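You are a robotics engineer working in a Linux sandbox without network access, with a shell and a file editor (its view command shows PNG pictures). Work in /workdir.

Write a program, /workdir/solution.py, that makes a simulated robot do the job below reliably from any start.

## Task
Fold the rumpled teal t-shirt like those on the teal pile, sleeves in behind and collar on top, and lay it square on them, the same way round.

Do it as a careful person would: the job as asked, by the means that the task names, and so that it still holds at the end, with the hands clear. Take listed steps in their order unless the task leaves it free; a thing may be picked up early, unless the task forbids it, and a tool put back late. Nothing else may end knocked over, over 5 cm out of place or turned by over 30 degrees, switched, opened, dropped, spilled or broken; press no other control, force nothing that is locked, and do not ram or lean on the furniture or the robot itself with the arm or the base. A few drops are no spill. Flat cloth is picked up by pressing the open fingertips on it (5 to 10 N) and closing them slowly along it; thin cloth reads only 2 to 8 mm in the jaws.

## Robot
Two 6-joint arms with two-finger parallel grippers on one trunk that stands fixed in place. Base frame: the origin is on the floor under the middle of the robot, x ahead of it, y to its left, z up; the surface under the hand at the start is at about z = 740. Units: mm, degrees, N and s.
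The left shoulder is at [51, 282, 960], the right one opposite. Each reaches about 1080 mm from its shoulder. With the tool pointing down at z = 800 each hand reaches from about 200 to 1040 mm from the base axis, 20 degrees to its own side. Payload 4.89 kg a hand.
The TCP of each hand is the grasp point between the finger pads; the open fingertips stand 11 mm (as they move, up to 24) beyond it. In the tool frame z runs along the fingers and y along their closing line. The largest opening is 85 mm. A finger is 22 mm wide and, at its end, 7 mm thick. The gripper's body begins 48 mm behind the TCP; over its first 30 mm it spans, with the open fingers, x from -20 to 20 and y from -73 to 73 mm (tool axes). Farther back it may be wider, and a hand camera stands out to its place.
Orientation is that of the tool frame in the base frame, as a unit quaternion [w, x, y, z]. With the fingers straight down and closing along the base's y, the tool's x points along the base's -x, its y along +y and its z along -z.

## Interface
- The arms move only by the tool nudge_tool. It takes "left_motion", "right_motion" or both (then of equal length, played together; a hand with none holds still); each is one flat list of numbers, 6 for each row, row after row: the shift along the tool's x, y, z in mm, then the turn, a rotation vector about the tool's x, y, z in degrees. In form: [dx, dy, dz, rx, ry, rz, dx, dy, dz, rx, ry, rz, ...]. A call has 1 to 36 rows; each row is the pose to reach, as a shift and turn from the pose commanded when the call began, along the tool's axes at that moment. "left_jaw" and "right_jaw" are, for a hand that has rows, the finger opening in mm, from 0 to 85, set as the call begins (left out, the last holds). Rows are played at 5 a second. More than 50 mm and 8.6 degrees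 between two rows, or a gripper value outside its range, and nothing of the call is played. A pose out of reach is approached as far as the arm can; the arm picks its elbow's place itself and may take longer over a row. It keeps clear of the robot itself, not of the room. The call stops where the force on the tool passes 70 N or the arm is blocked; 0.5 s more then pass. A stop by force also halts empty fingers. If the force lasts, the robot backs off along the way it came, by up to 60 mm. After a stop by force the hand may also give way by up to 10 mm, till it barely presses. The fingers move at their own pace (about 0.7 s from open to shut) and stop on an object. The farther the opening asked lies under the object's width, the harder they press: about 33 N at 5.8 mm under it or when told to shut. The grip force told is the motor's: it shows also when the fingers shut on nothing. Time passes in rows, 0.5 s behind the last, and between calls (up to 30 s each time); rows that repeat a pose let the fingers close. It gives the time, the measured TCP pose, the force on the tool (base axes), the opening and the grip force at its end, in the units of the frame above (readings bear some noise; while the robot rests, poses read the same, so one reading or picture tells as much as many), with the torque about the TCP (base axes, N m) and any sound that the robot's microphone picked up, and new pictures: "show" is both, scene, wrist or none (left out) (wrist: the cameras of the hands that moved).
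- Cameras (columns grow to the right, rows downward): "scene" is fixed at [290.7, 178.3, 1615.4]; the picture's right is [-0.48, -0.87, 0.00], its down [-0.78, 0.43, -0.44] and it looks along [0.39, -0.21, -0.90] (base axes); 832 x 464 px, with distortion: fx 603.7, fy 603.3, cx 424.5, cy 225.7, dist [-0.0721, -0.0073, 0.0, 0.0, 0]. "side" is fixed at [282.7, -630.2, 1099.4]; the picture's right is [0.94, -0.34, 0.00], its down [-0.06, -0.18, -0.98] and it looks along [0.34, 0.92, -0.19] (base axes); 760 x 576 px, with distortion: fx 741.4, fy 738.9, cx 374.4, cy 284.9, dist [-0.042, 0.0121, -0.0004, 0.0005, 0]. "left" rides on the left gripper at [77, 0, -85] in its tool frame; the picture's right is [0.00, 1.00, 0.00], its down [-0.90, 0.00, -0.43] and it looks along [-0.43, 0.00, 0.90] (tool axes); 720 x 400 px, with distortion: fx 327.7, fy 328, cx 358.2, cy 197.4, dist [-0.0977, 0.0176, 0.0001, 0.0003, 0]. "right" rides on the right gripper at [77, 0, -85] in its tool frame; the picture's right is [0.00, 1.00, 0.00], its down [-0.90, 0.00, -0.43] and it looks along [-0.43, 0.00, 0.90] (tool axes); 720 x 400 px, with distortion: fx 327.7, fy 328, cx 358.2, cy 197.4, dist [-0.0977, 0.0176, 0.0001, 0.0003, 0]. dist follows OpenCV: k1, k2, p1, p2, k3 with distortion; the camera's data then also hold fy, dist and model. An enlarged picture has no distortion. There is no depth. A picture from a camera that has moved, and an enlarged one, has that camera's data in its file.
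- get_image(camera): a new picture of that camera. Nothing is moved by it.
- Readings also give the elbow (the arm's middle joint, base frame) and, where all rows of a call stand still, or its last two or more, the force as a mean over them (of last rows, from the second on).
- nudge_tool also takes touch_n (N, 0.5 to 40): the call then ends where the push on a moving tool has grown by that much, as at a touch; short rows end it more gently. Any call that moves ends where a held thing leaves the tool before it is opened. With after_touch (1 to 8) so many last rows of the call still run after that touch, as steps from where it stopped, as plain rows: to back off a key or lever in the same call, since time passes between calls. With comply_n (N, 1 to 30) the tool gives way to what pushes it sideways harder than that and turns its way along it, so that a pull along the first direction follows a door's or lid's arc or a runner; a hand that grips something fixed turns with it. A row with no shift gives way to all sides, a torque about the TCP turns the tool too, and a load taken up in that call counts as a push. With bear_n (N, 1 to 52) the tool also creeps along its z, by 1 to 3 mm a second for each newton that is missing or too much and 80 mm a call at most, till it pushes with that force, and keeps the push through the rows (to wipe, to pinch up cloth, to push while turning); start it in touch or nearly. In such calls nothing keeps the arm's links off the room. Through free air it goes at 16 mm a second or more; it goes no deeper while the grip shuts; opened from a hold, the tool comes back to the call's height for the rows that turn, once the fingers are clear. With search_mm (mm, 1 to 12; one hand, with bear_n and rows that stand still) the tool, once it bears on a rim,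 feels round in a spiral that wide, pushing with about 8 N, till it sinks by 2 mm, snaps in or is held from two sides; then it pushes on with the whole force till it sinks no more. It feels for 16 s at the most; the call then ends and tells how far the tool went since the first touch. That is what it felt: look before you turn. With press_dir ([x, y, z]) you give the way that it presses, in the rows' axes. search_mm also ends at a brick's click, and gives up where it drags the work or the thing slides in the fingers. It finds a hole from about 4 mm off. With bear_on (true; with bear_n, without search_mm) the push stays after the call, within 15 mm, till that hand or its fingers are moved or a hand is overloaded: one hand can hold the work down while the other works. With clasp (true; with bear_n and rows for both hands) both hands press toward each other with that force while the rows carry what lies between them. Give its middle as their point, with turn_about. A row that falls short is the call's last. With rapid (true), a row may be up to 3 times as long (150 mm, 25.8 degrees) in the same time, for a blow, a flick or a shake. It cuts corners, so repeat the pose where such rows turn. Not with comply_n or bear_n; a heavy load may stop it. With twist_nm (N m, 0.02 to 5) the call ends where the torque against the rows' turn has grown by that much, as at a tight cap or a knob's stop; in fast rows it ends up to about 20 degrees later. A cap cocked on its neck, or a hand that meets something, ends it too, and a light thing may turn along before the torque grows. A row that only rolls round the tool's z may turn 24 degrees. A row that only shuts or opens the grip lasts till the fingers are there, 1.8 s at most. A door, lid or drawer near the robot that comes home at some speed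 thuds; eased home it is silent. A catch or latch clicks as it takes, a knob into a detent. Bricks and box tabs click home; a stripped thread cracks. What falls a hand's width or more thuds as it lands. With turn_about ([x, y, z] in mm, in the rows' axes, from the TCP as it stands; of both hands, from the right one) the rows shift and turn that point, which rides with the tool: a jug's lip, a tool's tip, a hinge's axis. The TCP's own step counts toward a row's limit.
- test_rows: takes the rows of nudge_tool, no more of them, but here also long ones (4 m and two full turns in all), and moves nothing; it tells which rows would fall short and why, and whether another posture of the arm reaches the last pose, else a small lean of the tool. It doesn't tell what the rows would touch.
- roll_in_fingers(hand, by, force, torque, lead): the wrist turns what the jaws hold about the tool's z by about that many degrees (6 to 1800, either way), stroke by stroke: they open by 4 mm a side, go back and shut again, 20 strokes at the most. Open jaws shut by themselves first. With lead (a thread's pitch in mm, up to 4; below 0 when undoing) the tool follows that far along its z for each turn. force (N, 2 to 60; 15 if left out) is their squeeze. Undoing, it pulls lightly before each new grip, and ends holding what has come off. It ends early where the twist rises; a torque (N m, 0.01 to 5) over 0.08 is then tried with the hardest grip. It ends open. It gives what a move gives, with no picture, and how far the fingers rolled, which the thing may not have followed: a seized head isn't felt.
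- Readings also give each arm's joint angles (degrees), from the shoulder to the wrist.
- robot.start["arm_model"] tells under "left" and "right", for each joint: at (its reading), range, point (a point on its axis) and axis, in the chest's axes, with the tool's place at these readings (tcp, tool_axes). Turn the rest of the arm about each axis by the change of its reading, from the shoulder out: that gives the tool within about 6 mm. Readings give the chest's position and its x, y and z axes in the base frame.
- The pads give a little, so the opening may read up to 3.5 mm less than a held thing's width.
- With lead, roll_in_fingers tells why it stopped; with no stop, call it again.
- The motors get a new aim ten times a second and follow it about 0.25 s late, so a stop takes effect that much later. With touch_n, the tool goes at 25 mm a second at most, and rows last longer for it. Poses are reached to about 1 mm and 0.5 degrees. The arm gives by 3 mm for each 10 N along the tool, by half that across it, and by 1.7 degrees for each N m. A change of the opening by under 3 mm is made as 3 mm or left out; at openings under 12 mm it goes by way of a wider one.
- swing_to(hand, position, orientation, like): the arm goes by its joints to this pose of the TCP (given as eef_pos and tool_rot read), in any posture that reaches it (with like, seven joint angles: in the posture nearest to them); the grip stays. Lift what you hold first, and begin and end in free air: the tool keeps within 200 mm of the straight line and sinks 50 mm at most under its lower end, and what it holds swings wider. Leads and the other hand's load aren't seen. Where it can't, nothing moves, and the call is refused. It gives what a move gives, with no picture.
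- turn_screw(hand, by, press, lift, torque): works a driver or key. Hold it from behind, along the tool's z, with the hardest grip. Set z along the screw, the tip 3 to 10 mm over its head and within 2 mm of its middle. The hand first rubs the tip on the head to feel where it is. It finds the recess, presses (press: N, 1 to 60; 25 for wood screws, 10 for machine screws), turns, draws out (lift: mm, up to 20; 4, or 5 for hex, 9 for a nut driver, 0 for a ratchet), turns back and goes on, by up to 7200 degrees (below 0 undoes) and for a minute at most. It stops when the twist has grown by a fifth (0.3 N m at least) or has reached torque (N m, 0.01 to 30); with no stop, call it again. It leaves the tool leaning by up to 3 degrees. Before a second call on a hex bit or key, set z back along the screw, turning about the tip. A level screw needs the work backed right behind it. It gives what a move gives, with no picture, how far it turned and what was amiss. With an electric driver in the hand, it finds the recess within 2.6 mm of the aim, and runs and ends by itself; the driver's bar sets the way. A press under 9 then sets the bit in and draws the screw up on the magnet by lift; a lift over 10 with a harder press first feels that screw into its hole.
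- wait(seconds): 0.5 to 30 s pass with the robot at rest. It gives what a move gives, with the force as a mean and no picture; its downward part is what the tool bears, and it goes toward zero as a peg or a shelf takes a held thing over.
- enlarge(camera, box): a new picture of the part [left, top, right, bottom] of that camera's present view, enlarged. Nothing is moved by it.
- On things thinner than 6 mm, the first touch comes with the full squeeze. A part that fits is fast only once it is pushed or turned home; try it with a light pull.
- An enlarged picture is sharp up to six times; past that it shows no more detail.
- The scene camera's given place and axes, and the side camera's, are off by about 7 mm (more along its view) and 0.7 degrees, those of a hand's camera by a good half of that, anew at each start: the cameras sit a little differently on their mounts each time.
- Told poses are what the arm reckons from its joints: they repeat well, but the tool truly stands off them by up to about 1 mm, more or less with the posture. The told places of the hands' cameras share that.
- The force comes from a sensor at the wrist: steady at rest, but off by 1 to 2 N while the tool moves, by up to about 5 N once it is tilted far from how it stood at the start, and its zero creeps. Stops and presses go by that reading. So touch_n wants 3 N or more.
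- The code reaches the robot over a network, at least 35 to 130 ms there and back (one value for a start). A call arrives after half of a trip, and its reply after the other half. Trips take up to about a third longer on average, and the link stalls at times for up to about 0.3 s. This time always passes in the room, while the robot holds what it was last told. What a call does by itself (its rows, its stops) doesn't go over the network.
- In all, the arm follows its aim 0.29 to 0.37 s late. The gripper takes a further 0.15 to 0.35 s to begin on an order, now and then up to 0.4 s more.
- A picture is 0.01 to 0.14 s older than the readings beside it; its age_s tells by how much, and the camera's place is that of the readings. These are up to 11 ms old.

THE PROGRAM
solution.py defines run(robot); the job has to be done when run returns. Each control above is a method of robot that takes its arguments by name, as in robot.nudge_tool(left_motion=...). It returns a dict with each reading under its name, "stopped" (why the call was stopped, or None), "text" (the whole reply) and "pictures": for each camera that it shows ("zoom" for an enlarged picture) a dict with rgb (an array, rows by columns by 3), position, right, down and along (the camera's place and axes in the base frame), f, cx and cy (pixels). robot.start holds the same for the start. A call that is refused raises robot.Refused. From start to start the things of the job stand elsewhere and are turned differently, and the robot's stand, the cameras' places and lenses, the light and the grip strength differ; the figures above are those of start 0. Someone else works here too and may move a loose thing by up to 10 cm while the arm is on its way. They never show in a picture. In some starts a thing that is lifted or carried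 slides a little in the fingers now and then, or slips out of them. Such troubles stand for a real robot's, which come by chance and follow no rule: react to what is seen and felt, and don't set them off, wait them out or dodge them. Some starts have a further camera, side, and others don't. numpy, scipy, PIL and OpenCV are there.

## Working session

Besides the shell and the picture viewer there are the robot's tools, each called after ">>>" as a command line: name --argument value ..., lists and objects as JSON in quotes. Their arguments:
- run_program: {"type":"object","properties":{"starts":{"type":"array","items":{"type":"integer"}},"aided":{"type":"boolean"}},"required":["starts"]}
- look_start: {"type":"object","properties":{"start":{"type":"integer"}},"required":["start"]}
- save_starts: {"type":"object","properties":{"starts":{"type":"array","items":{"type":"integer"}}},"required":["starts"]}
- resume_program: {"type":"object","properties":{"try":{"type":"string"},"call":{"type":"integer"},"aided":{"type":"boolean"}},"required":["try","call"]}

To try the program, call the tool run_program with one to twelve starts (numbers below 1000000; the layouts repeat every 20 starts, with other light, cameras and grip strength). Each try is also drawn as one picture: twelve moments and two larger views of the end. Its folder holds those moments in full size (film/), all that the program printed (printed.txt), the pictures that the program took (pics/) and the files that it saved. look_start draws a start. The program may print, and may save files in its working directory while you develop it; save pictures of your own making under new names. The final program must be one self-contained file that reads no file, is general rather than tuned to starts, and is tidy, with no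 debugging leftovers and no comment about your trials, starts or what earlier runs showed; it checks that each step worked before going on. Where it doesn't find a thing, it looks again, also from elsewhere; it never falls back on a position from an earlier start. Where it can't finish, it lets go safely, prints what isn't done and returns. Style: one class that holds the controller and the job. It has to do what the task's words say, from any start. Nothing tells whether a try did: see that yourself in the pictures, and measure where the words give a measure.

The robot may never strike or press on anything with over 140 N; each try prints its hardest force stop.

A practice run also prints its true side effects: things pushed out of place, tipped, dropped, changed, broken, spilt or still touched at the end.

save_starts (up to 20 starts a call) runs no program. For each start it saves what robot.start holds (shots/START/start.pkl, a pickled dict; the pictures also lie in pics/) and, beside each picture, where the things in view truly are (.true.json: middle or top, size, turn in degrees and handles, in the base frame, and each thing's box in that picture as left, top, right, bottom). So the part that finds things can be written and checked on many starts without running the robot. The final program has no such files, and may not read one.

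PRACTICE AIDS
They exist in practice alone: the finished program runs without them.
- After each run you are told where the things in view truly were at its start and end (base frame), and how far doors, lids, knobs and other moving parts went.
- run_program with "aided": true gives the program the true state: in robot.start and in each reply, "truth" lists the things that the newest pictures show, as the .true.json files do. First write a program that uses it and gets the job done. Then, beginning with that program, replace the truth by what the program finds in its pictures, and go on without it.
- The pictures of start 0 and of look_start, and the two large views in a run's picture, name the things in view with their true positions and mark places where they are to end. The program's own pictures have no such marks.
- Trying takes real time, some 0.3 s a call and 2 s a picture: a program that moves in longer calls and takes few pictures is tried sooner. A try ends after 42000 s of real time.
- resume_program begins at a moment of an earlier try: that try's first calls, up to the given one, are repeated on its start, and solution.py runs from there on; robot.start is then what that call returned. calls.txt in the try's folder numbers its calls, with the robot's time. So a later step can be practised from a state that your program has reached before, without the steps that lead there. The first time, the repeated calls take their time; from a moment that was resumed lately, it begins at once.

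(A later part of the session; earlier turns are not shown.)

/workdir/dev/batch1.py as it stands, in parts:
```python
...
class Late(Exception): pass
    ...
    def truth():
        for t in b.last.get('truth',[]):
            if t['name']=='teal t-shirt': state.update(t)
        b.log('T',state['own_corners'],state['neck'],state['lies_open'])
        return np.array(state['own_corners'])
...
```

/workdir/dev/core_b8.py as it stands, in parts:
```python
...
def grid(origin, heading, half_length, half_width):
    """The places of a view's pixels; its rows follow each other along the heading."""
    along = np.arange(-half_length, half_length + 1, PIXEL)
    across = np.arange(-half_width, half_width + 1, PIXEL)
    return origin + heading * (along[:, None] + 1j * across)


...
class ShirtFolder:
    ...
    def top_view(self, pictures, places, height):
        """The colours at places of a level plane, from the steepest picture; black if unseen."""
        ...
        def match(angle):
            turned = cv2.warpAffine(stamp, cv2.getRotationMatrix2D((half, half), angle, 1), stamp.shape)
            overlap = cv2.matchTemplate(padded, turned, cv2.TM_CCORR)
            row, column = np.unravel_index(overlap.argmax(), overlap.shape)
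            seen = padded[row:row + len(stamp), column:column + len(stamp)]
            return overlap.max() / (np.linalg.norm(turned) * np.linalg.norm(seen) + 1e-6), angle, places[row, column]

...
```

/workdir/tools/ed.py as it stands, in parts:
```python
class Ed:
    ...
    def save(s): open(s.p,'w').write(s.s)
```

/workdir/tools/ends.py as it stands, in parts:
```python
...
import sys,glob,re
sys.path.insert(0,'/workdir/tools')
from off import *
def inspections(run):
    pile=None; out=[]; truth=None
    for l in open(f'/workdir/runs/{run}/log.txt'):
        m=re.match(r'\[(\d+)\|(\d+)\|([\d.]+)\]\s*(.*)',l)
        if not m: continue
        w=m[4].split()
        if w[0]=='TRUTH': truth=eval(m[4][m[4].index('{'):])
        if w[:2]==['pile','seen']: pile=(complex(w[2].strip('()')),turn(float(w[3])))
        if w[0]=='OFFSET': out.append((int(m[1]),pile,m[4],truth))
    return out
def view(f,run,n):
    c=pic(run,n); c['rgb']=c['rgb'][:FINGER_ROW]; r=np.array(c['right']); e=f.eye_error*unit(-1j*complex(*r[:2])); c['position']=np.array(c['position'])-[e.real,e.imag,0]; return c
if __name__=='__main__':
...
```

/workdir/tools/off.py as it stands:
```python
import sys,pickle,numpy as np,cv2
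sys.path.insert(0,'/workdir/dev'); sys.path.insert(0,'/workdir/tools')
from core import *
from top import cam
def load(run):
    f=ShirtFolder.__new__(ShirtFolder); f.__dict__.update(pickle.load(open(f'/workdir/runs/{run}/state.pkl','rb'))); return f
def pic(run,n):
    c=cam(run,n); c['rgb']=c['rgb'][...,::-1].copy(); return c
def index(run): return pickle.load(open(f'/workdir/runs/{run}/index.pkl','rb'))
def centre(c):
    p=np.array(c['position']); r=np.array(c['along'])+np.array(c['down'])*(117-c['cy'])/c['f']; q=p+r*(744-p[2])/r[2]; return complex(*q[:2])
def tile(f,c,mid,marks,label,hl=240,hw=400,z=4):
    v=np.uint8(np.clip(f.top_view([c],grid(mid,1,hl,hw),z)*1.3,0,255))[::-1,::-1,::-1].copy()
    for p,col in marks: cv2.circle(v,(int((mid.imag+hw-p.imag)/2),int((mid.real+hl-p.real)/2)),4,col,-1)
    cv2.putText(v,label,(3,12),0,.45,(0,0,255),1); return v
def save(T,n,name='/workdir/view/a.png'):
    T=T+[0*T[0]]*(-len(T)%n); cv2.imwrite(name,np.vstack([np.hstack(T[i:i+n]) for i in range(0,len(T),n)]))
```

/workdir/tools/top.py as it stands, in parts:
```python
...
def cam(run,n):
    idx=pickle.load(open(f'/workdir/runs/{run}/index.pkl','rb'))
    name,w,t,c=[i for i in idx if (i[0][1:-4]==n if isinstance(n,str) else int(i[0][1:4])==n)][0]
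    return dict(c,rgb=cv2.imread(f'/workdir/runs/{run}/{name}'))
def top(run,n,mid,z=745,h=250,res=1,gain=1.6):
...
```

```bash
cd /workdir; cat > tools/back.py <<'EOF'
import sys,glob
sys.path.insert(0,'/workdir/tools')
from ends import *
T=[]
for run in sys.argv[1:]:
    f=load(run); L=open(f'/workdir/runs/{run}/log.txt').read().split('\n'); on=False; truth=None
    for l in L:
        m=re.match(r'\[(\d+)\|(\d+)\|([\d.]+)\]\s*(.*)',l)
        if not m: continue
        w=m[4].split(); n=int(m[1])
        if w[0]=='TRUTH': truth=eval(m[4][m[4].index('{'):])
        if w[0]=='OFFSET': on=True
        if (w[0]=='OFFSET' or (on and w[:2]==['pile','seen'])):
            on=w[0]=='OFFSET'; c=complex(*truth['centre'][:2])
            v=f.top_view([view(f,run,n)],grid(c,1,220,190),f.pile_top+22); v=np.uint8(np.clip(v*1.5,0,255))[::-1,::-1,::-1].copy(); v=cv2.resize(v,None,fx=1.6,fy=1.6)
            cv2.putText(v,run[9:]+(' before' if on else ' after'),(3,14),0,.5,(0,0,255),1); T.append(v)
            print(run,n,truth['centre'],truth['neck'],truth['top_z'],truth.get('size'))
save(T,6)
EOF
python3 tools/back.py 014_start177 014_start161 014_start163 014_start166 014_start173 013_start141 013_start146 013_start154
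```

```text
014_start177 134 [739.0, 393.0, 796.0] [866.0, 382.0, 781.0] 834.0 None
014_start177 143 [739.0, 397.0, 793.0] [864.0, 373.0, 781.0] 831.0 None
014_start161 133 [585.0, 471.0, 795.0] [754.0, 457.0, 781.0] 835.0 None
014_start161 142 [588.0, 713.0, 794.0] [762.0, 702.0, 781.0] 835.0 None
014_start163 184 [741.0, 401.0, 794.0] [872.0, 406.0, 781.0] 830.0 None
014_start163 193 [724.0, 573.0, 794.0] [854.0, 579.0, 781.0] 830.0 None
014_start166 176 [675.0, 446.0, 794.0] [867.0, 462.0, 781.0] 841.0 None
014_start166 185 [669.0, 518.0, 793.0] [861.0, 537.0, 781.0] 841.0 None
014_start173 130 [728.0, 420.0, 794.0] [915.0, 421.0, 782.0] 849.0 None
014_start173 139 [725.0, 486.0, 794.0] [912.0, 489.0, 782.0] 848.0 None
014_start173 262 [728.0, 406.0, 794.0] [917.0, 419.0, 783.0] 825.0 None
013_start141 129 [598.0, 498.0, 796.0] [782.0, 515.0, 781.0] 847.0 None
013_start141 144 [587.0, 733.0, 796.0] [773.0, 753.0, 781.0] 847.0 None
013_start146 130 [676.0, 462.0, 794.0] [852.0, 501.0, 781.0] 837.0 None
013_start146 145 [674.0, 526.0, 794.0] [850.0, 567.0, 781.0] 837.0 None
013_start154 177 [780.0, 391.0, 794.0] [929.0, 396.0, 781.0] 834.0 None
013_start154 192 [775.0, 433.0, 794.0] [925.0, 440.0, 781.0] 834.0 None
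```

View /workdir/view/a.png

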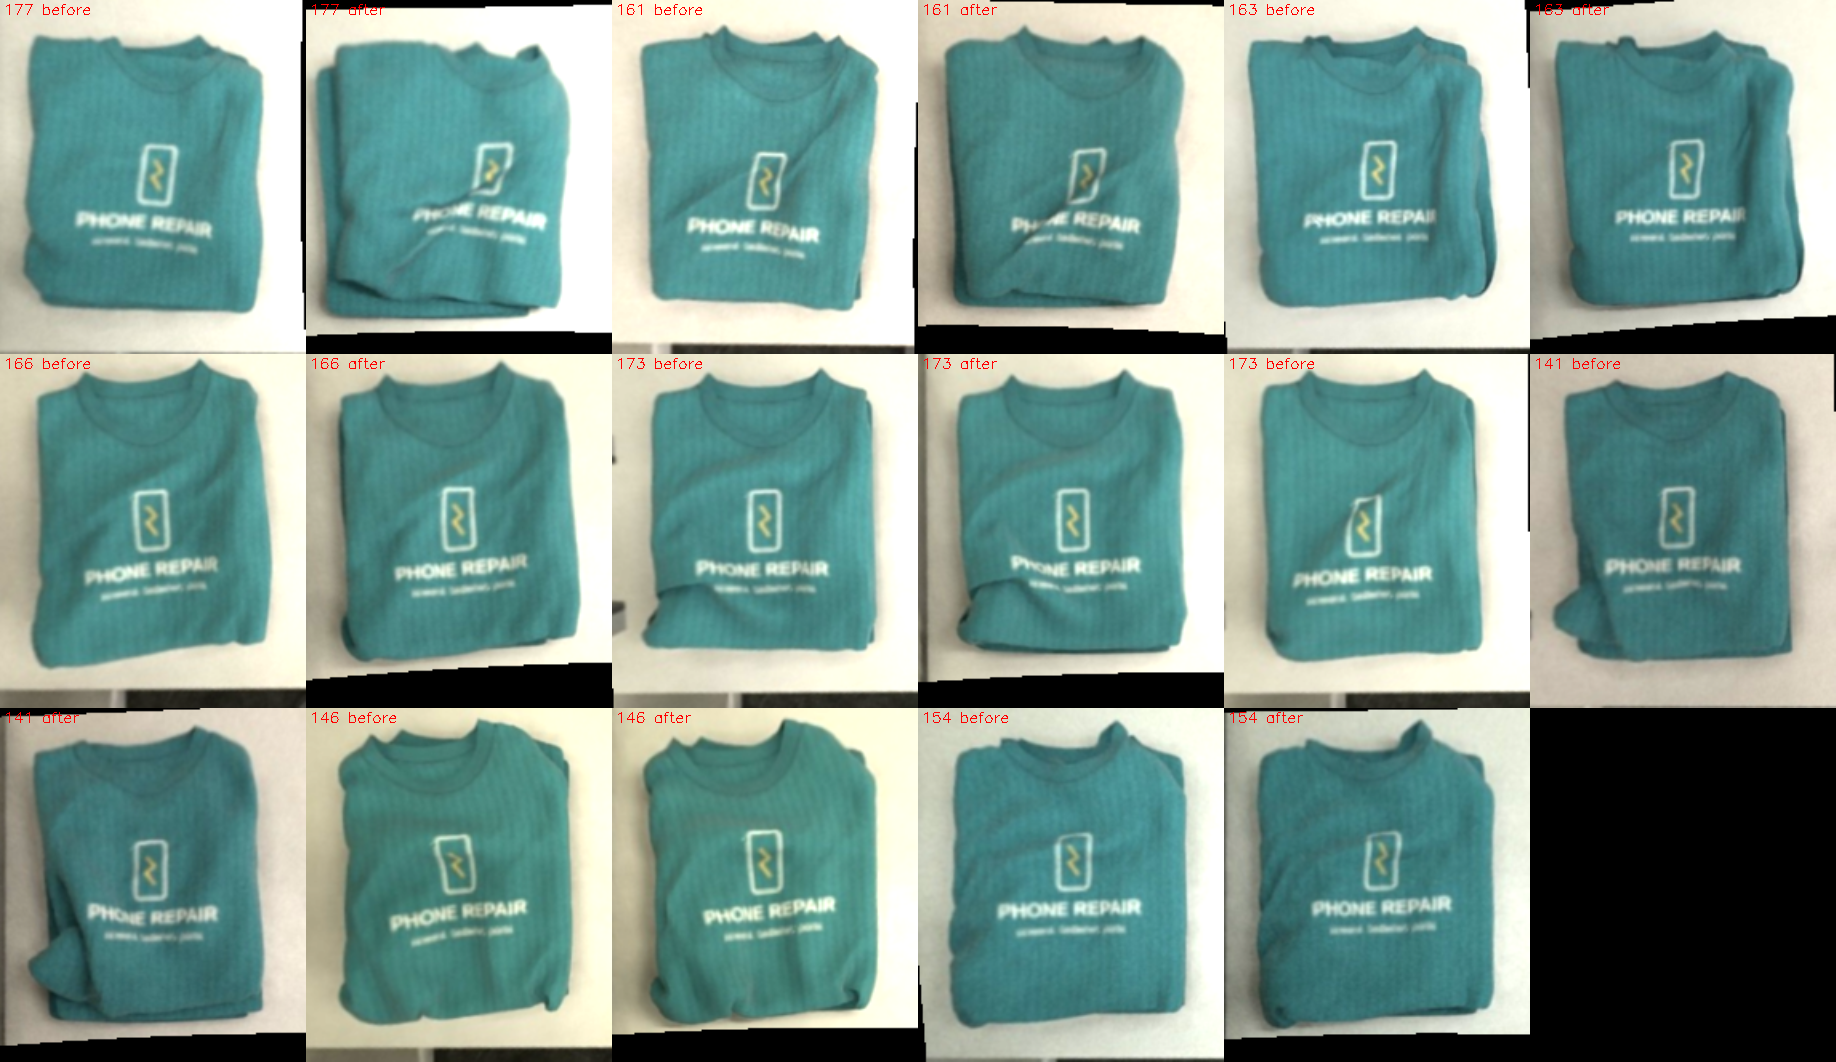

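```bash
cd /workdir; python3 tools/halves.py half '014_*'; cat tools/hems2.py; python3 tools/hems2.py '014_*' '013_*'
```

```text
import sys,re,glob,numpy as np
def C(s): return complex(s.strip('()'))
for d in sorted(sum((glob.glob('/workdir/runs/'+a) for a in sys.argv[1:]),[])):
    T=None; M=None; G=[]; taut=None; pre=None
    for l in open(d+'/log.txt'):
        m=re.match(r'\[(\d+)\|(\d+)\|([\d.]+)\]\s*(.*)',l)
        if not m: continue
        t=m[4]; w=t.split()
        if w[0]=='TRUTH': T=eval(t[t.index('{'):])
        elif w[0]=='match': M=(C(w[1]),np.exp(1j*np.radians(float(w[2]))))
        elif w[0]=='grip': G=(G+[w[1]])[-2:]
        elif w[0]=='TAUT': taut=w[1]
        elif t.startswith('half fold'): hf=w; pre=(T,M)
        elif ' L[' in t: H=[eval(x) for x in re.findall(r'[LR](\[[^]]*\])',t)]
        elif t.startswith('STORY w') and pre:
            T0,(P,E)=pre; loc=lambda q:'%d,%d'%(lambda v:(round(v.real),round(v.imag)))((complex(*q[:2])-P)/E)
            L,c=int(hf[6]),int(hf[-1]); 
            print(d[23:],'L',L,'collar',c,'fold',c-L,'pile',hf[8],'| pred hem',2*(c-L)+439,'hem',*[loc(q) for q in T0['own_corners'][:2]],'sl',*[loc(q) for q in T0['own_corners'][2:]],'neck',loc(T0['neck']),'| grip',loc(H[0]),loc(H[1]),w[1],*G,taut); pre=None
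140 L 361 collar 255 fold -106 pile 348 | pred hem 227 hem 77,250 151,-165 sl 76,-210 45,229 neck 242,3 | grip 163,-138 -77,-138 w8.5/7.0 (189+192j) (193-192j) 394
141 L 341 collar 226 fold -115 pile 356 | pred hem 209 hem 93,247 98,-156 sl 49,-169 53,191 neck 234,4 | grip 146,-141 -86,-139 w6.9/6.9 (187+188j) (195-192j) 385
143 L 339 collar 233 fold -106 pile 352 | pred hem 227 hem 74,208 72,-176 sl 113,-244 131,233 neck 225,18 | grip 163,-136 -77,-138 w6.5/7.8 (175+192j) (169-192j) 437
144 L 364 collar 254 fold -110 pile 360 | pred hem 219 hem 107,156 141,-169 sl 66,-207 2,171 neck 236,13 | grip 157,-142 -79,-142 w8.4/7.8 (204+136j) (195-192j) 357
145 L 354 collar 255 fold -99 pile 356 | pred hem 241 hem 112,197 134,-162 sl 77,-245 47,184 neck 239,11 | grip 176,-141 -70,-140 w6.8/6.5 (194+192j) (195-192j) 392
146 L 372 collar 244 fold -128 pile 360 | pred hem 183 hem 118,216 116,-227 sl 96,-243 77,249 neck 223,20 | grip 120,-143 -99,-143 w8.0/7.0 (188+168j) (183-192j) 408
147 L 345 collar 254 fold -91 pile 354 | pred hem 257 hem 127,131 162,-242 sl 96,-211 4,157 neck 243,19 | grip 194,-138 -61,-139 w6.7/6.7 (206+128j) (207-192j) 342
148 L 367 collar 259 fold -108 pile 358 | pred hem 223 hem 98,223 126,-205 sl 82,-175 49,199 neck 245,12 | grip 160,-139 -78,-142 w8.8/10.1 (200+192j) (198-192j) 392
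150 L 374 collar 233 fold -141 pile 352 | pred hem 157 hem 134,172 82,-233 sl 112,-240 138,198 neck 227,10 | grip 107,-137 -112,-138 w7.1/7.7 (181+192j) (158-192j) 438
154 L 373 collar 239 fold -134 pile 364 | pred hem 171 hem 112,171 121,-204 sl 78,-219 94,165 neck 217,1 | grip 114,-144 -105,-143 w8.1/6.7 (179+188j) (180-184j) 394
156 L 366 collar 251 fold -115 pile 354 | pred hem 209 hem 104,202 141,-243 sl 90,-236 77,198 neck 236,27 | grip 145,-138 -86,-139 w8.4/9.3 (193+160j) (179-188j) 414
160 L 363 collar 258 fold -105 pile 362 | pred hem 229 hem 128,235 132,-193 sl 68,-179 61,226 neck 244,8 | grip 165,-142 -76,-143 w9.7/10.1 (202+192j) (205-192j) 384
160 L 372 collar 262 fold -110 pile 362 | pred hem 219 hem 138,265 172,-186 sl 61,-213 59,192 neck 253,1 | grip 155,-144 -81,-142 w7.9/7.6 (199+192j) (204-164j) 378
161 L 343 collar 255 fold -88 pile 356 | pred hem 263 hem 90,165 108,-139 sl 59,-234 59,211 neck 240,15 | grip 200,-140 -56,-143 w5.2/8.5 (196+192j) (201-192j) 377
162 L 370 collar 261 fold -109 pile 358 | pred hem 221 hem 135,241 191,-196 sl 74,-240 80,210 neck 246,9 | grip 158,-142 -79,-142 w8.1/7.5 (195+192j) (195-192j) 393
163 L 360 collar 258 fold -102 pile 354 | pred hem 235 hem 136,245 132,-187 sl 91,-171 62,205 neck 242,6 | grip 172,-139 -73,-143 w6.0/10.3 (198+184j) (195-192j) 379
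164 L 363 collar 260 fold -103 pile 358 | pred hem 233 hem 162,239 196,-211 sl 71,-208 54,212 neck 247,6 | grip 172,-141 -73,-141 w6.8/8.1 (190+192j) (194-192j) 407
164 L 362 collar 255 fold -107 pile 358 | pred hem 225 hem 120,210 168,-215 sl 68,-213 82,256 neck 240,10 | grip 162,-143 -76,-141 w7.3/8.1 (196+192j) (199-192j) 419
165 L 350 collar 240 fold -110 pile 352 | pred hem 219 hem 85,219 116,-159 sl 59,-230 56,218 neck 221,4 | grip 155,-141 -81,-141 w7.5/7.5 (185+192j) (187-192j) 412
166 L 365 collar 262 fold -103 pile 357 | pred hem 233 hem 120,255 127,-181 sl 70,-206 63,205 neck 254,2 | grip 169,-140 -75,-143 w7.5/8.8 (194+192j) (202-192j) 385
167 L 374 collar 262 fold -112 pile 356 | pred hem 215 hem 141,252 155,-203 sl 83,-228 83,212 neck 252,7 | grip 152,-140 -83,-140 w7.6/7.6 (192+188j) (201-192j) 404
167 L 352 collar 249 fold -103 pile 356 | pred hem 233 hem 123,218 129,-146 sl 72,-300 70,246 neck 233,8 | grip 169,-140 -75,-142 w7.3/6.7 (187+192j) (197-192j) 415
168 L 342 collar 252 fold -90 pile 354 | pred hem 259 hem 121,197 133,-196 sl 59,-181 81,200 neck 234,4 | grip 195,-140 -61,-141 w4.8/7.2 (202+192j) (201-192j) 411
168 L 362 collar 252 fold -110 pile 354 | pred hem 219 hem 92,232 147,-197 sl 71,-200 59,212 neck 234,13 | grip 155,-142 -80,-141 w8.8/8.5 (175+192j) (185-184j) 401
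170 L 344 collar 238 fold -106 pile 356 | pred hem 227 hem 93,205 122,-156 sl 61,-165 72,207 neck 230,2 | grip 164,-139 -76,-140 w7.2/5.3 (186+192j) (195-192j) 403
173 L 365 collar 259 fold -106 pile 354 | pred hem 227 hem 121,250 123,-144 sl 68,-177 61,192 neck 246,6 | grip 163,-136 -77,-141 w8.0/8.4 (192+192j) (195-192j) 385
173 L 364 collar 262 fold -102 pile 354 | pred hem 235 hem 190,250 126,-196 sl 67,-181 89,187 neck 250,10 | grip 172,-136 -72,-139 w7.6/8.0 (193+192j) (194-192j) 389
177 L 357 collar 256 fold -101 pile 360 | pred hem 237 hem 125,233 104,-142 sl 69,-201 51,217 neck 241,3 | grip 175,-139 -69,-144 w4.7/9.8 (197+192j) (193-192j) 384
```

View /workdir/view/a.png

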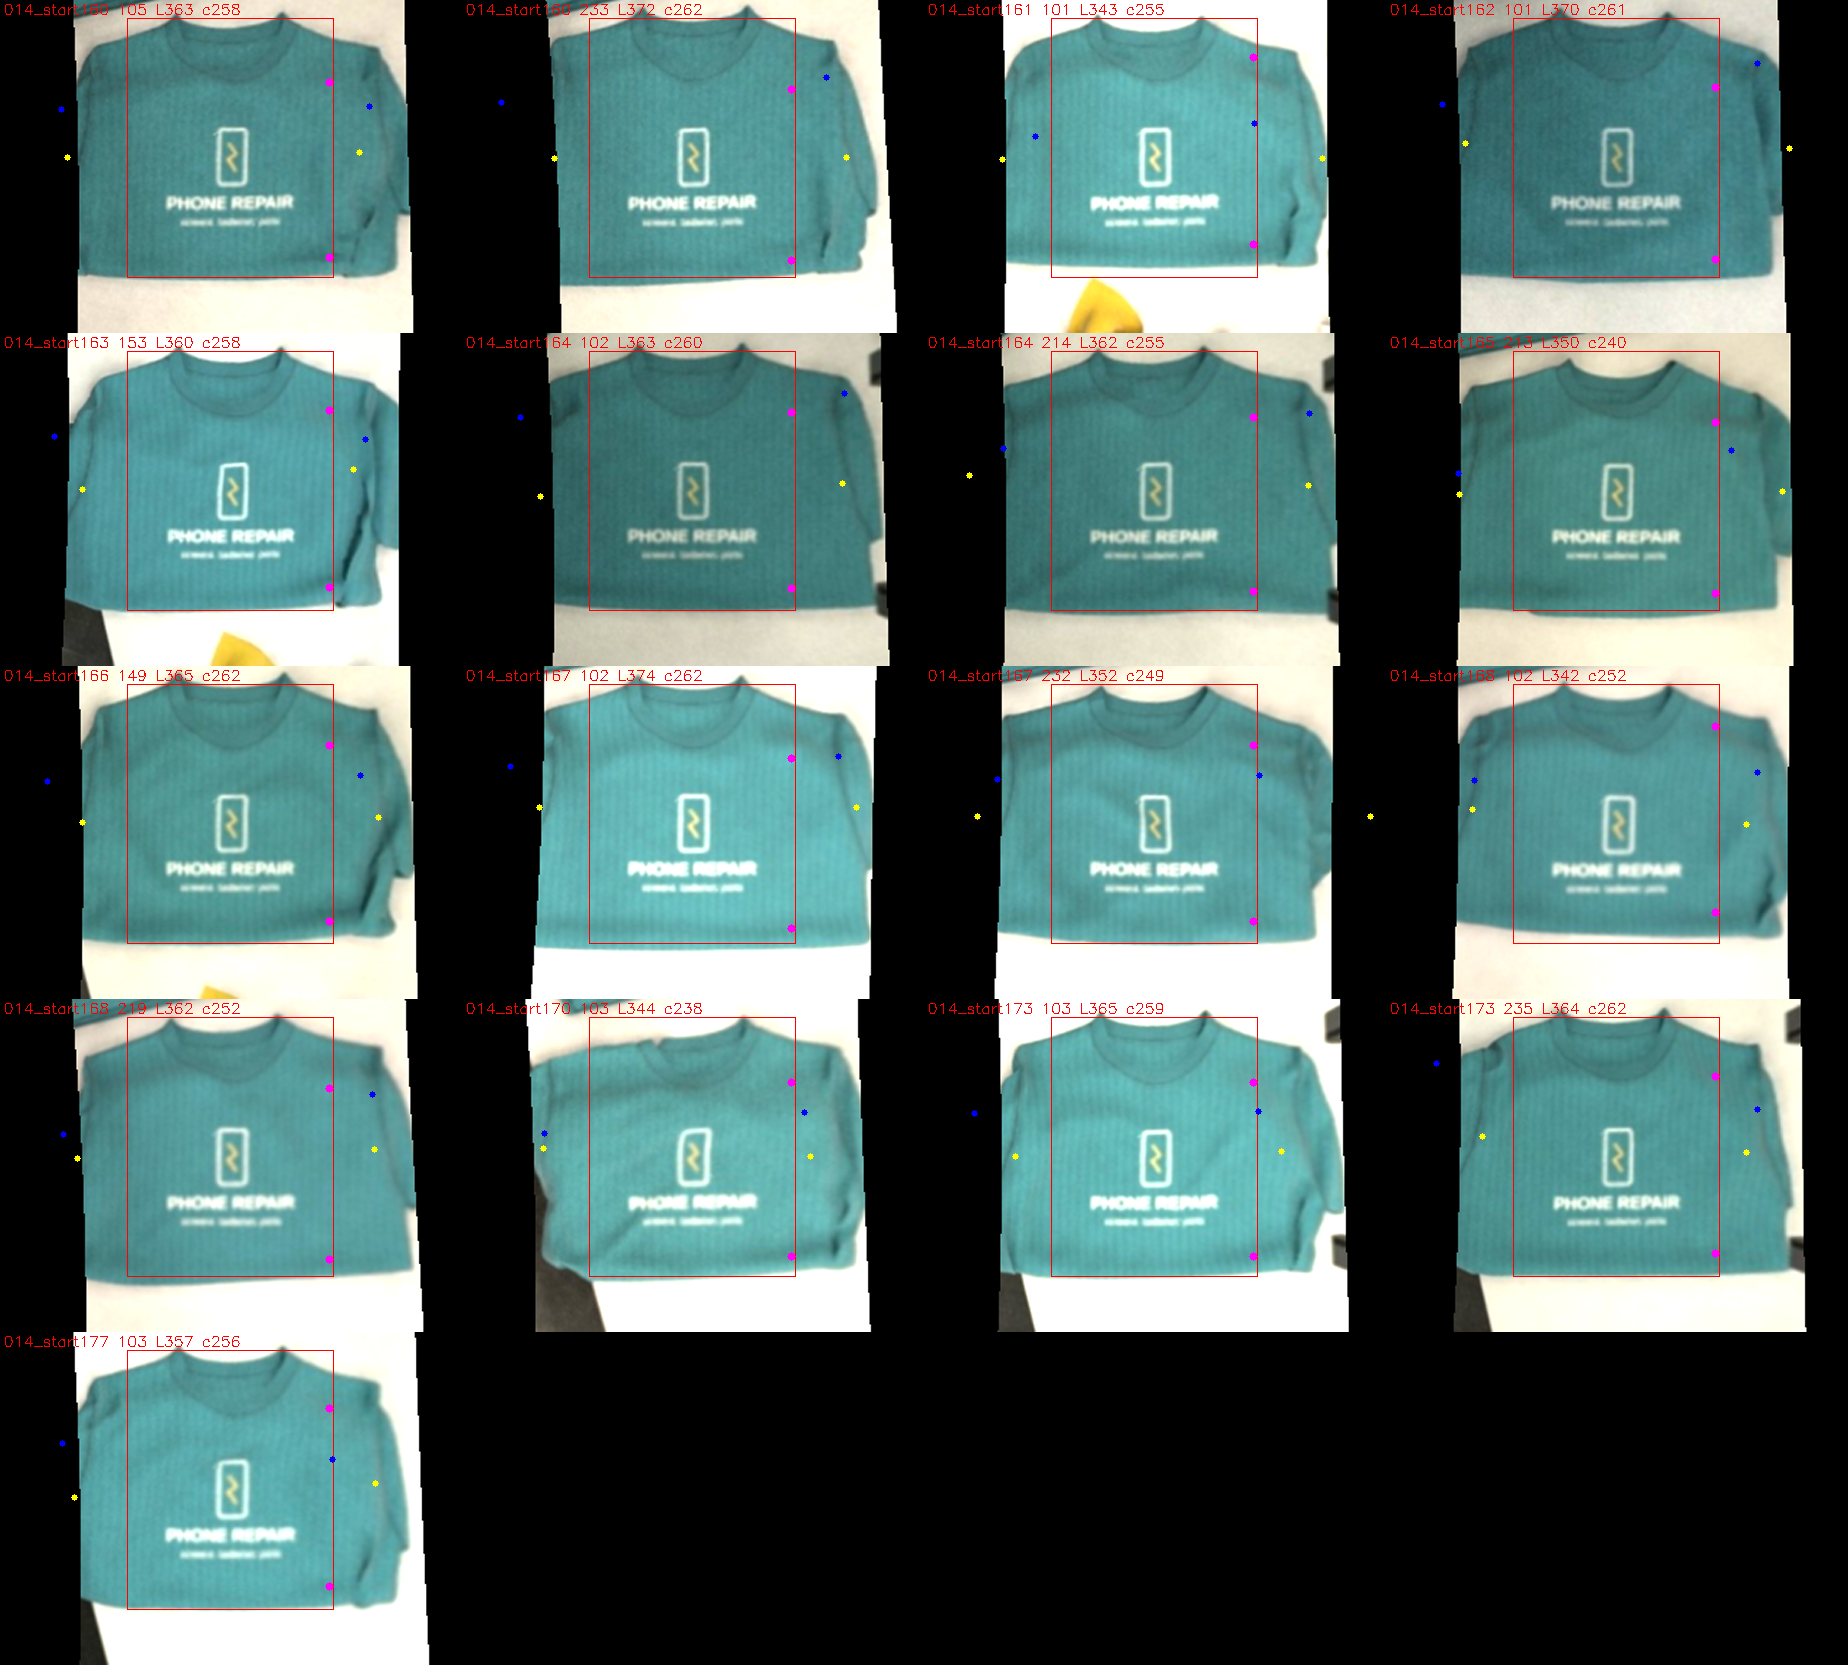

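```bash
cd /workdir; python3 - <<'EOF'
import sys,glob
sys.path.insert(0,'/workdir/tools')
from ends import *
T=[]
for r in ('164','165','167'):
    run='014_start'+r; f=load(run); name,w,t,c=[x for x in index(run) if 'scene' in x[0]][-1]
    im=cv2.imread(f'/workdir/runs/{run}/{name}')[...,::-1].copy(); v=f.top_view([dict(c,rgb=im,position=np.array(c['position']))],grid(f.pile,f.pile_heading,250,210),f.pile_top+22)
    T.append(cv2.resize(np.uint8(np.clip(v*1.4,0,255))[::-1,::-1,::-1],None,fx=2,fy=2))
    L=[l for l in open(f'/workdir/runs/{run}/log.txt') if 'TRUTH' in l][-1]; t=eval(L[L.index('{'):])
    print(r,[complex(np.round((complex(*q[:2])-f.pile)/f.pile_heading)) for q in t['corners']+[t['neck']]],t['top_z'])
save(T,3)
EOF
for r in 163 166; do grep -v TRUTH runs/014_start$r/log.txt | grep -B14 -m1 "left the tool" | cut -c1-170 | sed 's/attempt\/lay_out\///'; grep -B30 -m1 "left the tool" runs/014_start$r/log.txt | grep TRUTH | python3 -c "
import sys
for l in list(sys.stdin)[-7:]: T=eval(l[l.index('{'):]); print(l[:16],T['own_corners'][:2])"; done
```

```text
164 [(154-131j), (167+132j), (-167+104j), (-183-124j), (170+4j)] 831.0
165 [(154-132j), (185+125j), (-156+111j), (-174-125j), (171+7j)] 823.0
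167 [(140-134j), (176+121j), (-168+113j), (-166-119j), (164+5j)] 829.0
[61|4262|107.5] release L[1016, 298, 890] F[0, 0, 0] w3.6 R[937, -143, 960] F[0, 0, 0] w44.9 
[62|4387|109.6] see_end/view_end L[1016, 298, 891] F[0, 0, 0] w3.6 R[575, 78, 1244] F[0, 0, 0] w40.1 
[62|4387|109.6]    end (603+354j) expected (697+122j)
[62|4387|109.6]    hem {'left': (603+354j), 'right': (565-111j)}
[63|4506|112.6] release L[994, 300, 955] F[0, 0, 0] w44.9 R[575, 78, 1243] F[0, 0, 0] w40.1 
[64|4517|114.5] take_corners L[601, 356, 996] F[0, 0, 0] w40.1 R[563, -112, 996] F[0, 0, 1] w40.1 
[64|4517|114.5]    corner (601+356j) -44
[64|4517|114.5]    corner (567-107j) 51
[65|4522|115.9] take_corners/pinch L[613, 343, 833] F[0, 0, 0] w40.1 R[578, -93, 833] F[0, 0, 1] w40.1 
[66|4558|117.3] take_corners/pinch L[615, 344, 765] F[-1, 0, 5] w40.1 R[579, -93, 765] F[0, -1, 6] w40.1 
[67|4684|119.1] take_corners/pinch/shift L[614, 332, 766] F[2, 0, 8] w4.1 R[580, -93, 767] F[-1, 0, 9] w4.1 
[67|4684|119.1]    plan (628+132j) -9
[68|4920|122.9] pull_taut L[595, 340, 1457] F[0, 0, -1] w4.1 R[533, -56, 1456] F[0, 0, -1] w3.1 
[69|4986|124.1] pull_taut L[592, 365, 1460] F[-1, -2, 0] w4.1 R[525, -80, 1460] F[0, 2, -1] w2.9 
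[70|5047|125.2] pull_taut L[596, 391, 1460] F[0, -1, -1] w4.1 R[521, -106, 1461] F[0, 0, 0] w0.0 stopped in row 1 (right hand): the held thing left the to
[61|4262|107.5]  [[594.0, 359.0, 743.0], [564.0, -94.0, 741.0]]
[62|4387|109.6]  [[594.0, 359.0, 743.0], [564.0, -94.0, 741.0]]
[63|4506|112.6]  [[594.0, 359.0, 743.0], [564.0, -94.0, 741.0]]
[66|4558|117.3]  [[592.0, 360.0, 742.0], [563.0, -95.0, 741.0]]
[67|4684|119.1]  [[593.0, 353.0, 743.0], [574.0, -101.0, 741.0]]
[68|4920|122.9]  [[573.0, 344.0, 1427.0], [525.0, -44.0, 1418.0]]
[69|4986|124.1]  [[569.0, 370.0, 1430.0], [509.0, -66.0, 1423.0]]
[55|4036|103.5]    TAUT 731 ['right', 'left']
[58|4278|107.2] lay L[951, 306, 889] F[0, 0, 0] w3.1 R[963, -151, 890] F[0, 0, 1] w3.6 
[61|4437|109.5] release L[951, 306, 889] F[0, 0, 1] w3.1 R[947, -155, 957] F[0, 0, 0] w44.7 
[62|4558|111.4] see_end/view_end L[951, 306, 889] F[0, 0, 0] w3.1 R[586, 52, 1239] F[0, -1, 0] w40.8 
[62|4558|111.4]    end (552+297j) expected (666+70j)
[62|4558|111.4]    hem {'left': (552+297j), 'right': (584-158j)}
[63|4650|113.5] release L[946, 307, 959] F[0, 0, 0] w45.2 R[586, 52, 1238] F[0, -1, 0] w40.8 
[64|4660|115.4] take_corners L[551, 297, 995] F[0, 1, 0] w40.0 R[581, -159, 996] F[0, 0, 0] w40.8 
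[64|4660|115.4]    corner (548+309j) -41
[64|4660|115.4]    corner (584-154j) 43
[65|4664|116.6] take_corners/pinch L[561, 297, 833] F[0, 1, 1] w40.3 R[598, -143, 832] F[0, 0, 0] w40.8 
[66|4706|118.2] take_corners/pinch L[562, 297, 764] F[-1, 1, 9] w40.8 R[597, -141, 765] F[-1, 1, 7] w40.8 
[67|4886|121.1] take_corners/pinch/shift L[562, 297, 766] F[-3, 0, 13] w3.9 R[597, -130, 766] F[0, 0, 9] w4.4 
[67|4886|121.1]    plan (596+68j) 1
[68|5064|124.2] pull_taut L[525, 267, 1456] F[1, 0, -1] w3.9 R[533, -134, 1456] F[0, 0, 0] w0.0 stopped in row 13 (right hand): the held thing left the to
[55|4036|103.5]  [[520.0, 299.0, 951.0], [569.0, -149.0, 963.0]]
[58|4278|107.2]  [[545.0, 309.0, 742.0], [590.0, -152.0, 742.0]]
[61|4437|109.5]  [[545.0, 309.0, 742.0], [590.0, -152.0, 742.0]]
[62|4558|111.4]  [[545.0, 309.0, 742.0], [590.0, -152.0, 742.0]]
[63|4650|113.5]  [[545.0, 309.0, 742.0], [590.0, -152.0, 742.0]]
[66|4706|118.2]  [[545.0, 309.0, 742.0], [590.0, -152.0, 741.0]]
[67|4886|121.1]  [[548.0, 308.0, 756.0], [587.0, -139.0, 741.0]]
```

View /workdir/view/a.png

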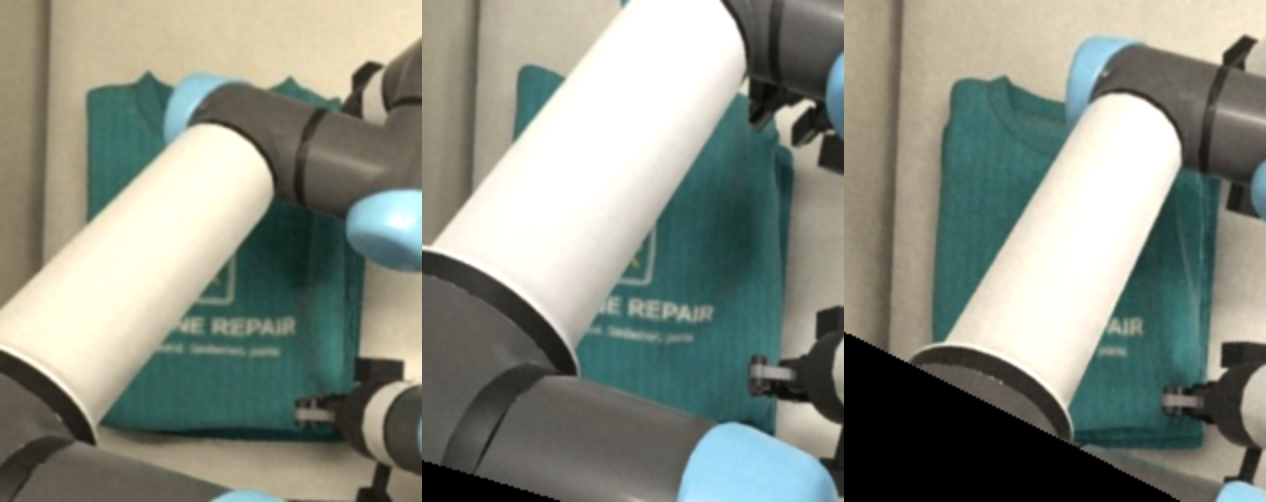

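```bash
cd /workdir; cat > tools/grips.py <<'EOF'
import sys,re,glob,numpy as np
def C(s): return complex(s.strip('()'))
for d in sorted(sum((glob.glob('/workdir/runs/'+a) for a in sys.argv[1:]),[])):
    L=[re.match(r'\[(\d+)\|(\d+)\|([\d.]+)\]\s*(.*)',l) for l in open(d+'/log.txt')]; L=[m for m in L if m]; T=None; st=0
    for i,m in enumerate(L):
        t=m[4]; w=t.split()
        if w[0]=='TRUTH': T=eval(t[t.index('{'):])
        elif w[0]=='hem' and 'left' in t: st=1; cs=[]; W=[]; T0=T; P=[]
        elif st and w[0]=='corner': cs.append((C(w[1]),float(w[2])))
        elif st and ' L[' in t:
            H=[complex(*eval(x)[:2]) for x in re.findall(r'[LR](\[[^]]*\])',t)]; ws=re.findall(r' w([\d.]+)',t)
            if 'pinch' in w[0]: P.append((H,ws,re.findall(r'F(\[[^]]*\])',t)))
            if 'pull_taut' in w[0]: W.append(ws)
            if 'left the tool' in t: st=2
        if (st==1 and w[0]=='TAUT') or st==2:
            o=[]
            for k in (0,1):
                tip,a=cs[k]; e=np.exp(1j*np.radians(a)); c=min((complex(*q[:2]) for q in T0['own_corners']),key=lambda c:abs(c-tip))
                z=lambda v:'%3d,%3d'%(round(v.real),round(v.imag))
                o.append('%s in%4d true %s shift %s Fz%3d w %s>%s>%s'%('LR'[k],a,z((c-tip)/e),z((P[-1][0][k]-P[-2][0][k])/e),eval(P[-1][2][k])[2],P[-1][1][k],W[0][k],W[-1][k]))
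            print(d[-3:],' | '.join(o),'LOST' if st==2 else ''); st=0
EOF
python3 tools/grips.py '013_*' '014_*'; grep -H " short " runs/014*/log.txt | grep -v "L\[" | sed 's/runs.014_start//; s/.log.txt.*short/ /' | tr '\n' ';'
```

```text
140 L in -43 true  -5, -2 shift   1, -1 Fz  4 w 4.8>4.8>7.0 | R in  50 true  -4,  8 shift   0,  0 Fz 22 w 2.2>2.2>3.0 
141 L in -44 true   0,  3 shift  -1, -1 Fz  9 w 7.2>3.6>3.9 | R in  49 true  -5,  4 shift   8, 10 Fz 10 w 3.3>2.7>3.3 
143 L in -41 true  -3,  2 shift   8,-10 Fz 10 w 3.7>3.7>4.0 | R in  36 true   4, -4 shift   8,  9 Fz 11 w 5.6>1.9>2.5 
143 L in -56 true   3,  5 shift   9, -8 Fz  8 w 6.5>5.9>7.8 | R in  23 true  22,-26 shift   9, 10 Fz 14 w 4.3>3.7>4.0 
144 L in -42 true  -5, -7 shift   0,  0 Fz  4 w 4.0>4.0>4.3 | R in  52 true  -2,  5 shift   0,  0 Fz  7 w 3.7>3.7>4.0 
145 L in -46 true   6, 14 shift   1,  1 Fz 10 w 4.8>4.4>4.4 | R in  51 true  -2, -2 shift   0, -1 Fz 11 w 3.6>2.0>2.0 
146 L in -40 true  -4, -3 shift   9, -9 Fz 13 w 3.8>3.8>4.8 | R in  54 true  -1, -1 shift   1,  1 Fz 10 w 3.5>3.2>3.8 
147 L in -42 true   2, -2 shift  10, -8 Fz 11 w 4.1>3.5>3.5 | R in  45 true  18,  6 shift   8, 10 Fz 11 w 3.5>3.2>3.5 
148 L in -41 true  -5,  2 shift   0,  0 Fz  7 w 3.2>3.2>3.6 | R in  53 true   3,  3 shift   0,  0 Fz  4 w 3.6>3.2>4.0 
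150 L in -39 true  -8, -8 shift   9, -9 Fz 10 w 3.6>3.2>4.4 | R in  54 true   4,  8 shift  -1,  1 Fz  6 w 2.7>2.7>2.4 
154 L in -35 true   2,  6 shift   9, -8 Fz  9 w 4.8>4.8>4.8 | R in  48 true   5,  6 shift  10,  9 Fz 14 w 2.5>2.0>0.0 LOST
154 L in -34 true  -1,  4 shift   8, -9 Fz  8 w 4.8>4.5>3.9 | R in  46 true -10,  2 shift   9,  9 Fz 14 w 4.5>2.5>2.5 
156 L in -39 true  12, -1 shift   8, -9 Fz 10 w 3.6>3.6>3.6 | R in  50 true  -4, -2 shift   2,  1 Fz 12 w 2.7>2.4>3.6 
160 L in -40 true  -2,  1 shift   9, -9 Fz 11 w 3.6>3.6>4.0 | R in  42 true  -2,  3 shift   7, 10 Fz 10 w 3.6>3.2>3.2 
160 L in -43 true  -2, -2 shift   1,  1 Fz 11 w 3.2>3.6>3.6 | R in  51 true   8,  4 shift   1, -1 Fz  7 w 3.6>3.6>3.6 
161 L in -44 true  -4,  0 shift   0,  0 Fz  7 w 3.6>3.6>3.6 | R in  47 true  -1,  2 shift   9, 10 Fz 10 w 2.3>2.3>2.9 
161 L in -47 true  -2,  5 shift   1,  1 Fz  5 w 3.6>3.6>4.3 | R in  50 true   1,  3 shift   1,  0 Fz 12 w 3.6>3.2>4.3 
162 L in -40 true  -7,  6 shift  -1,  1 Fz  2 w 3.6>3.6>3.6 | R in  66 true  16, 10 shift   0, -1 Fz  6 w 2.9>2.9>2.9 
162 L in -71 true  -4,  9 shift   0,  0 Fz  8 w 4.4>4.0>4.0 | R in  45 true   6,  4 shift   8,  8 Fz  6 w 2.9>2.9>2.3 
163 L in -44 true  -7, -3 shift   8, -9 Fz  8 w 4.1>4.1>4.1 | R in  51 true   8, 11 shift   1, -1 Fz  9 w 4.1>3.1>0.0 LOST
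163 L in -49 true  -9, -3 shift   8, -9 Fz 10 w 4.8>4.3>4.1 | R in  36 true   1,  6 shift   8, 10 Fz 10 w 4.1>3.1>2.9 
164 L in -38 true   1,  0 shift  10,-10 Fz 21 w 4.4>4.4>3.6 | R in  50 true  -3,  0 shift   8,  9 Fz  3 w 2.3>2.1>3.6 
164 L in -46 true   4, -1 shift   0,  0 Fz  8 w 3.6>3.6>4.7 | R in  52 true  -5,  1 shift   0,  1 Fz  3 w 2.1>2.1>2.1 
165 L in -10 true 114,113 shift   5,-11 Fz  9 w 3.5>2.0>2.0 | R in   3 true  19,-17 shift  -2, 11 Fz 10 w 4.9>4.9>5.5 
165 L in -47 true  -5, 15 shift   0,  0 Fz 10 w 4.9>4.9>4.3 | R in  52 true   0, -1 shift   0,  0 Fz 12 w 4.1>2.0>2.0 
166 L in -41 true  -2, -2 shift   0,  0 Fz 13 w 3.9>3.9>3.9 | R in  43 true   6, -3 shift   8,  8 Fz  9 w 4.4>0.0>0.0 LOST
166 L in -41 true  -4, -5 shift   0,  0 Fz 10 w 3.6>3.6>3.6 | R in  55 true  -6,  7 shift   1, -1 Fz 10 w 2.9>2.3>2.3 
167 L in -38 true  -7, -1 shift   8, -9 Fz  8 w 3.6>3.1>4.5 | R in  54 true  -6,  5 shift   0,  0 Fz 11 w 2.8>2.5>2.8 
167 L in -46 true  -2, -5 shift   1,  1 Fz 10 w 3.6>3.6>3.9 | R in  48 true   4,  8 shift   9,  8 Fz 12 w 2.8>2.8>2.8 
168 L in -41 true  -9, -1 shift   0,  0 Fz 14 w 4.5>4.0>4.5 | R in  53 true  -1, -4 shift   1, -1 Fz 13 w 2.8>2.0>2.5 
168 L in -41 true  -9, -1 shift   9, -8 Fz  9 w 4.5>3.5>3.5 | R in  49 true   9, -1 shift   0,  0 Fz 14 w 3.2>2.5>3.5 
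170 L in -41 true  -5, -2 shift   8, -9 Fz 11 w 10.3>3.6>4.1 | R in  41 true  13,  2 shift   9, 10 Fz 12 w 3.1>2.9>2.9 
170 L in -43 true  -4,  2 shift   0,  0 Fz  8 w 4.1>4.1>4.1 | R in  53 true  16,  4 shift   0,  0 Fz 12 w 3.6>3.1>3.6 
173 L in -37 true   3,-10 shift   7,-10 Fz 10 w 4.8>4.8>4.0 | R in  49 true   5,  7 shift   8,  9 Fz  9 w 4.0>3.6>3.6 
173 L in -41 true   3,  1 shift   0,  0 Fz 11 w 4.4>4.0>3.2 | R in  40 true   2,  4 shift   7, 10 Fz  9 w 4.8>2.8>3.2 
177 L in -40 true   0,  0 shift   0,  0 Fz 10 w 3.5>3.5>3.9 | R in  51 true  -2,  5 shift   0,  1 Fz  9 w 2.7>2.7>2.7 
160  0;160  0;161  5;162  0;163  0;164  0;164  0;165  0;166  0;167  0;167  0;168  0;168  0;170  10;173  0;173  0;177  0;
```

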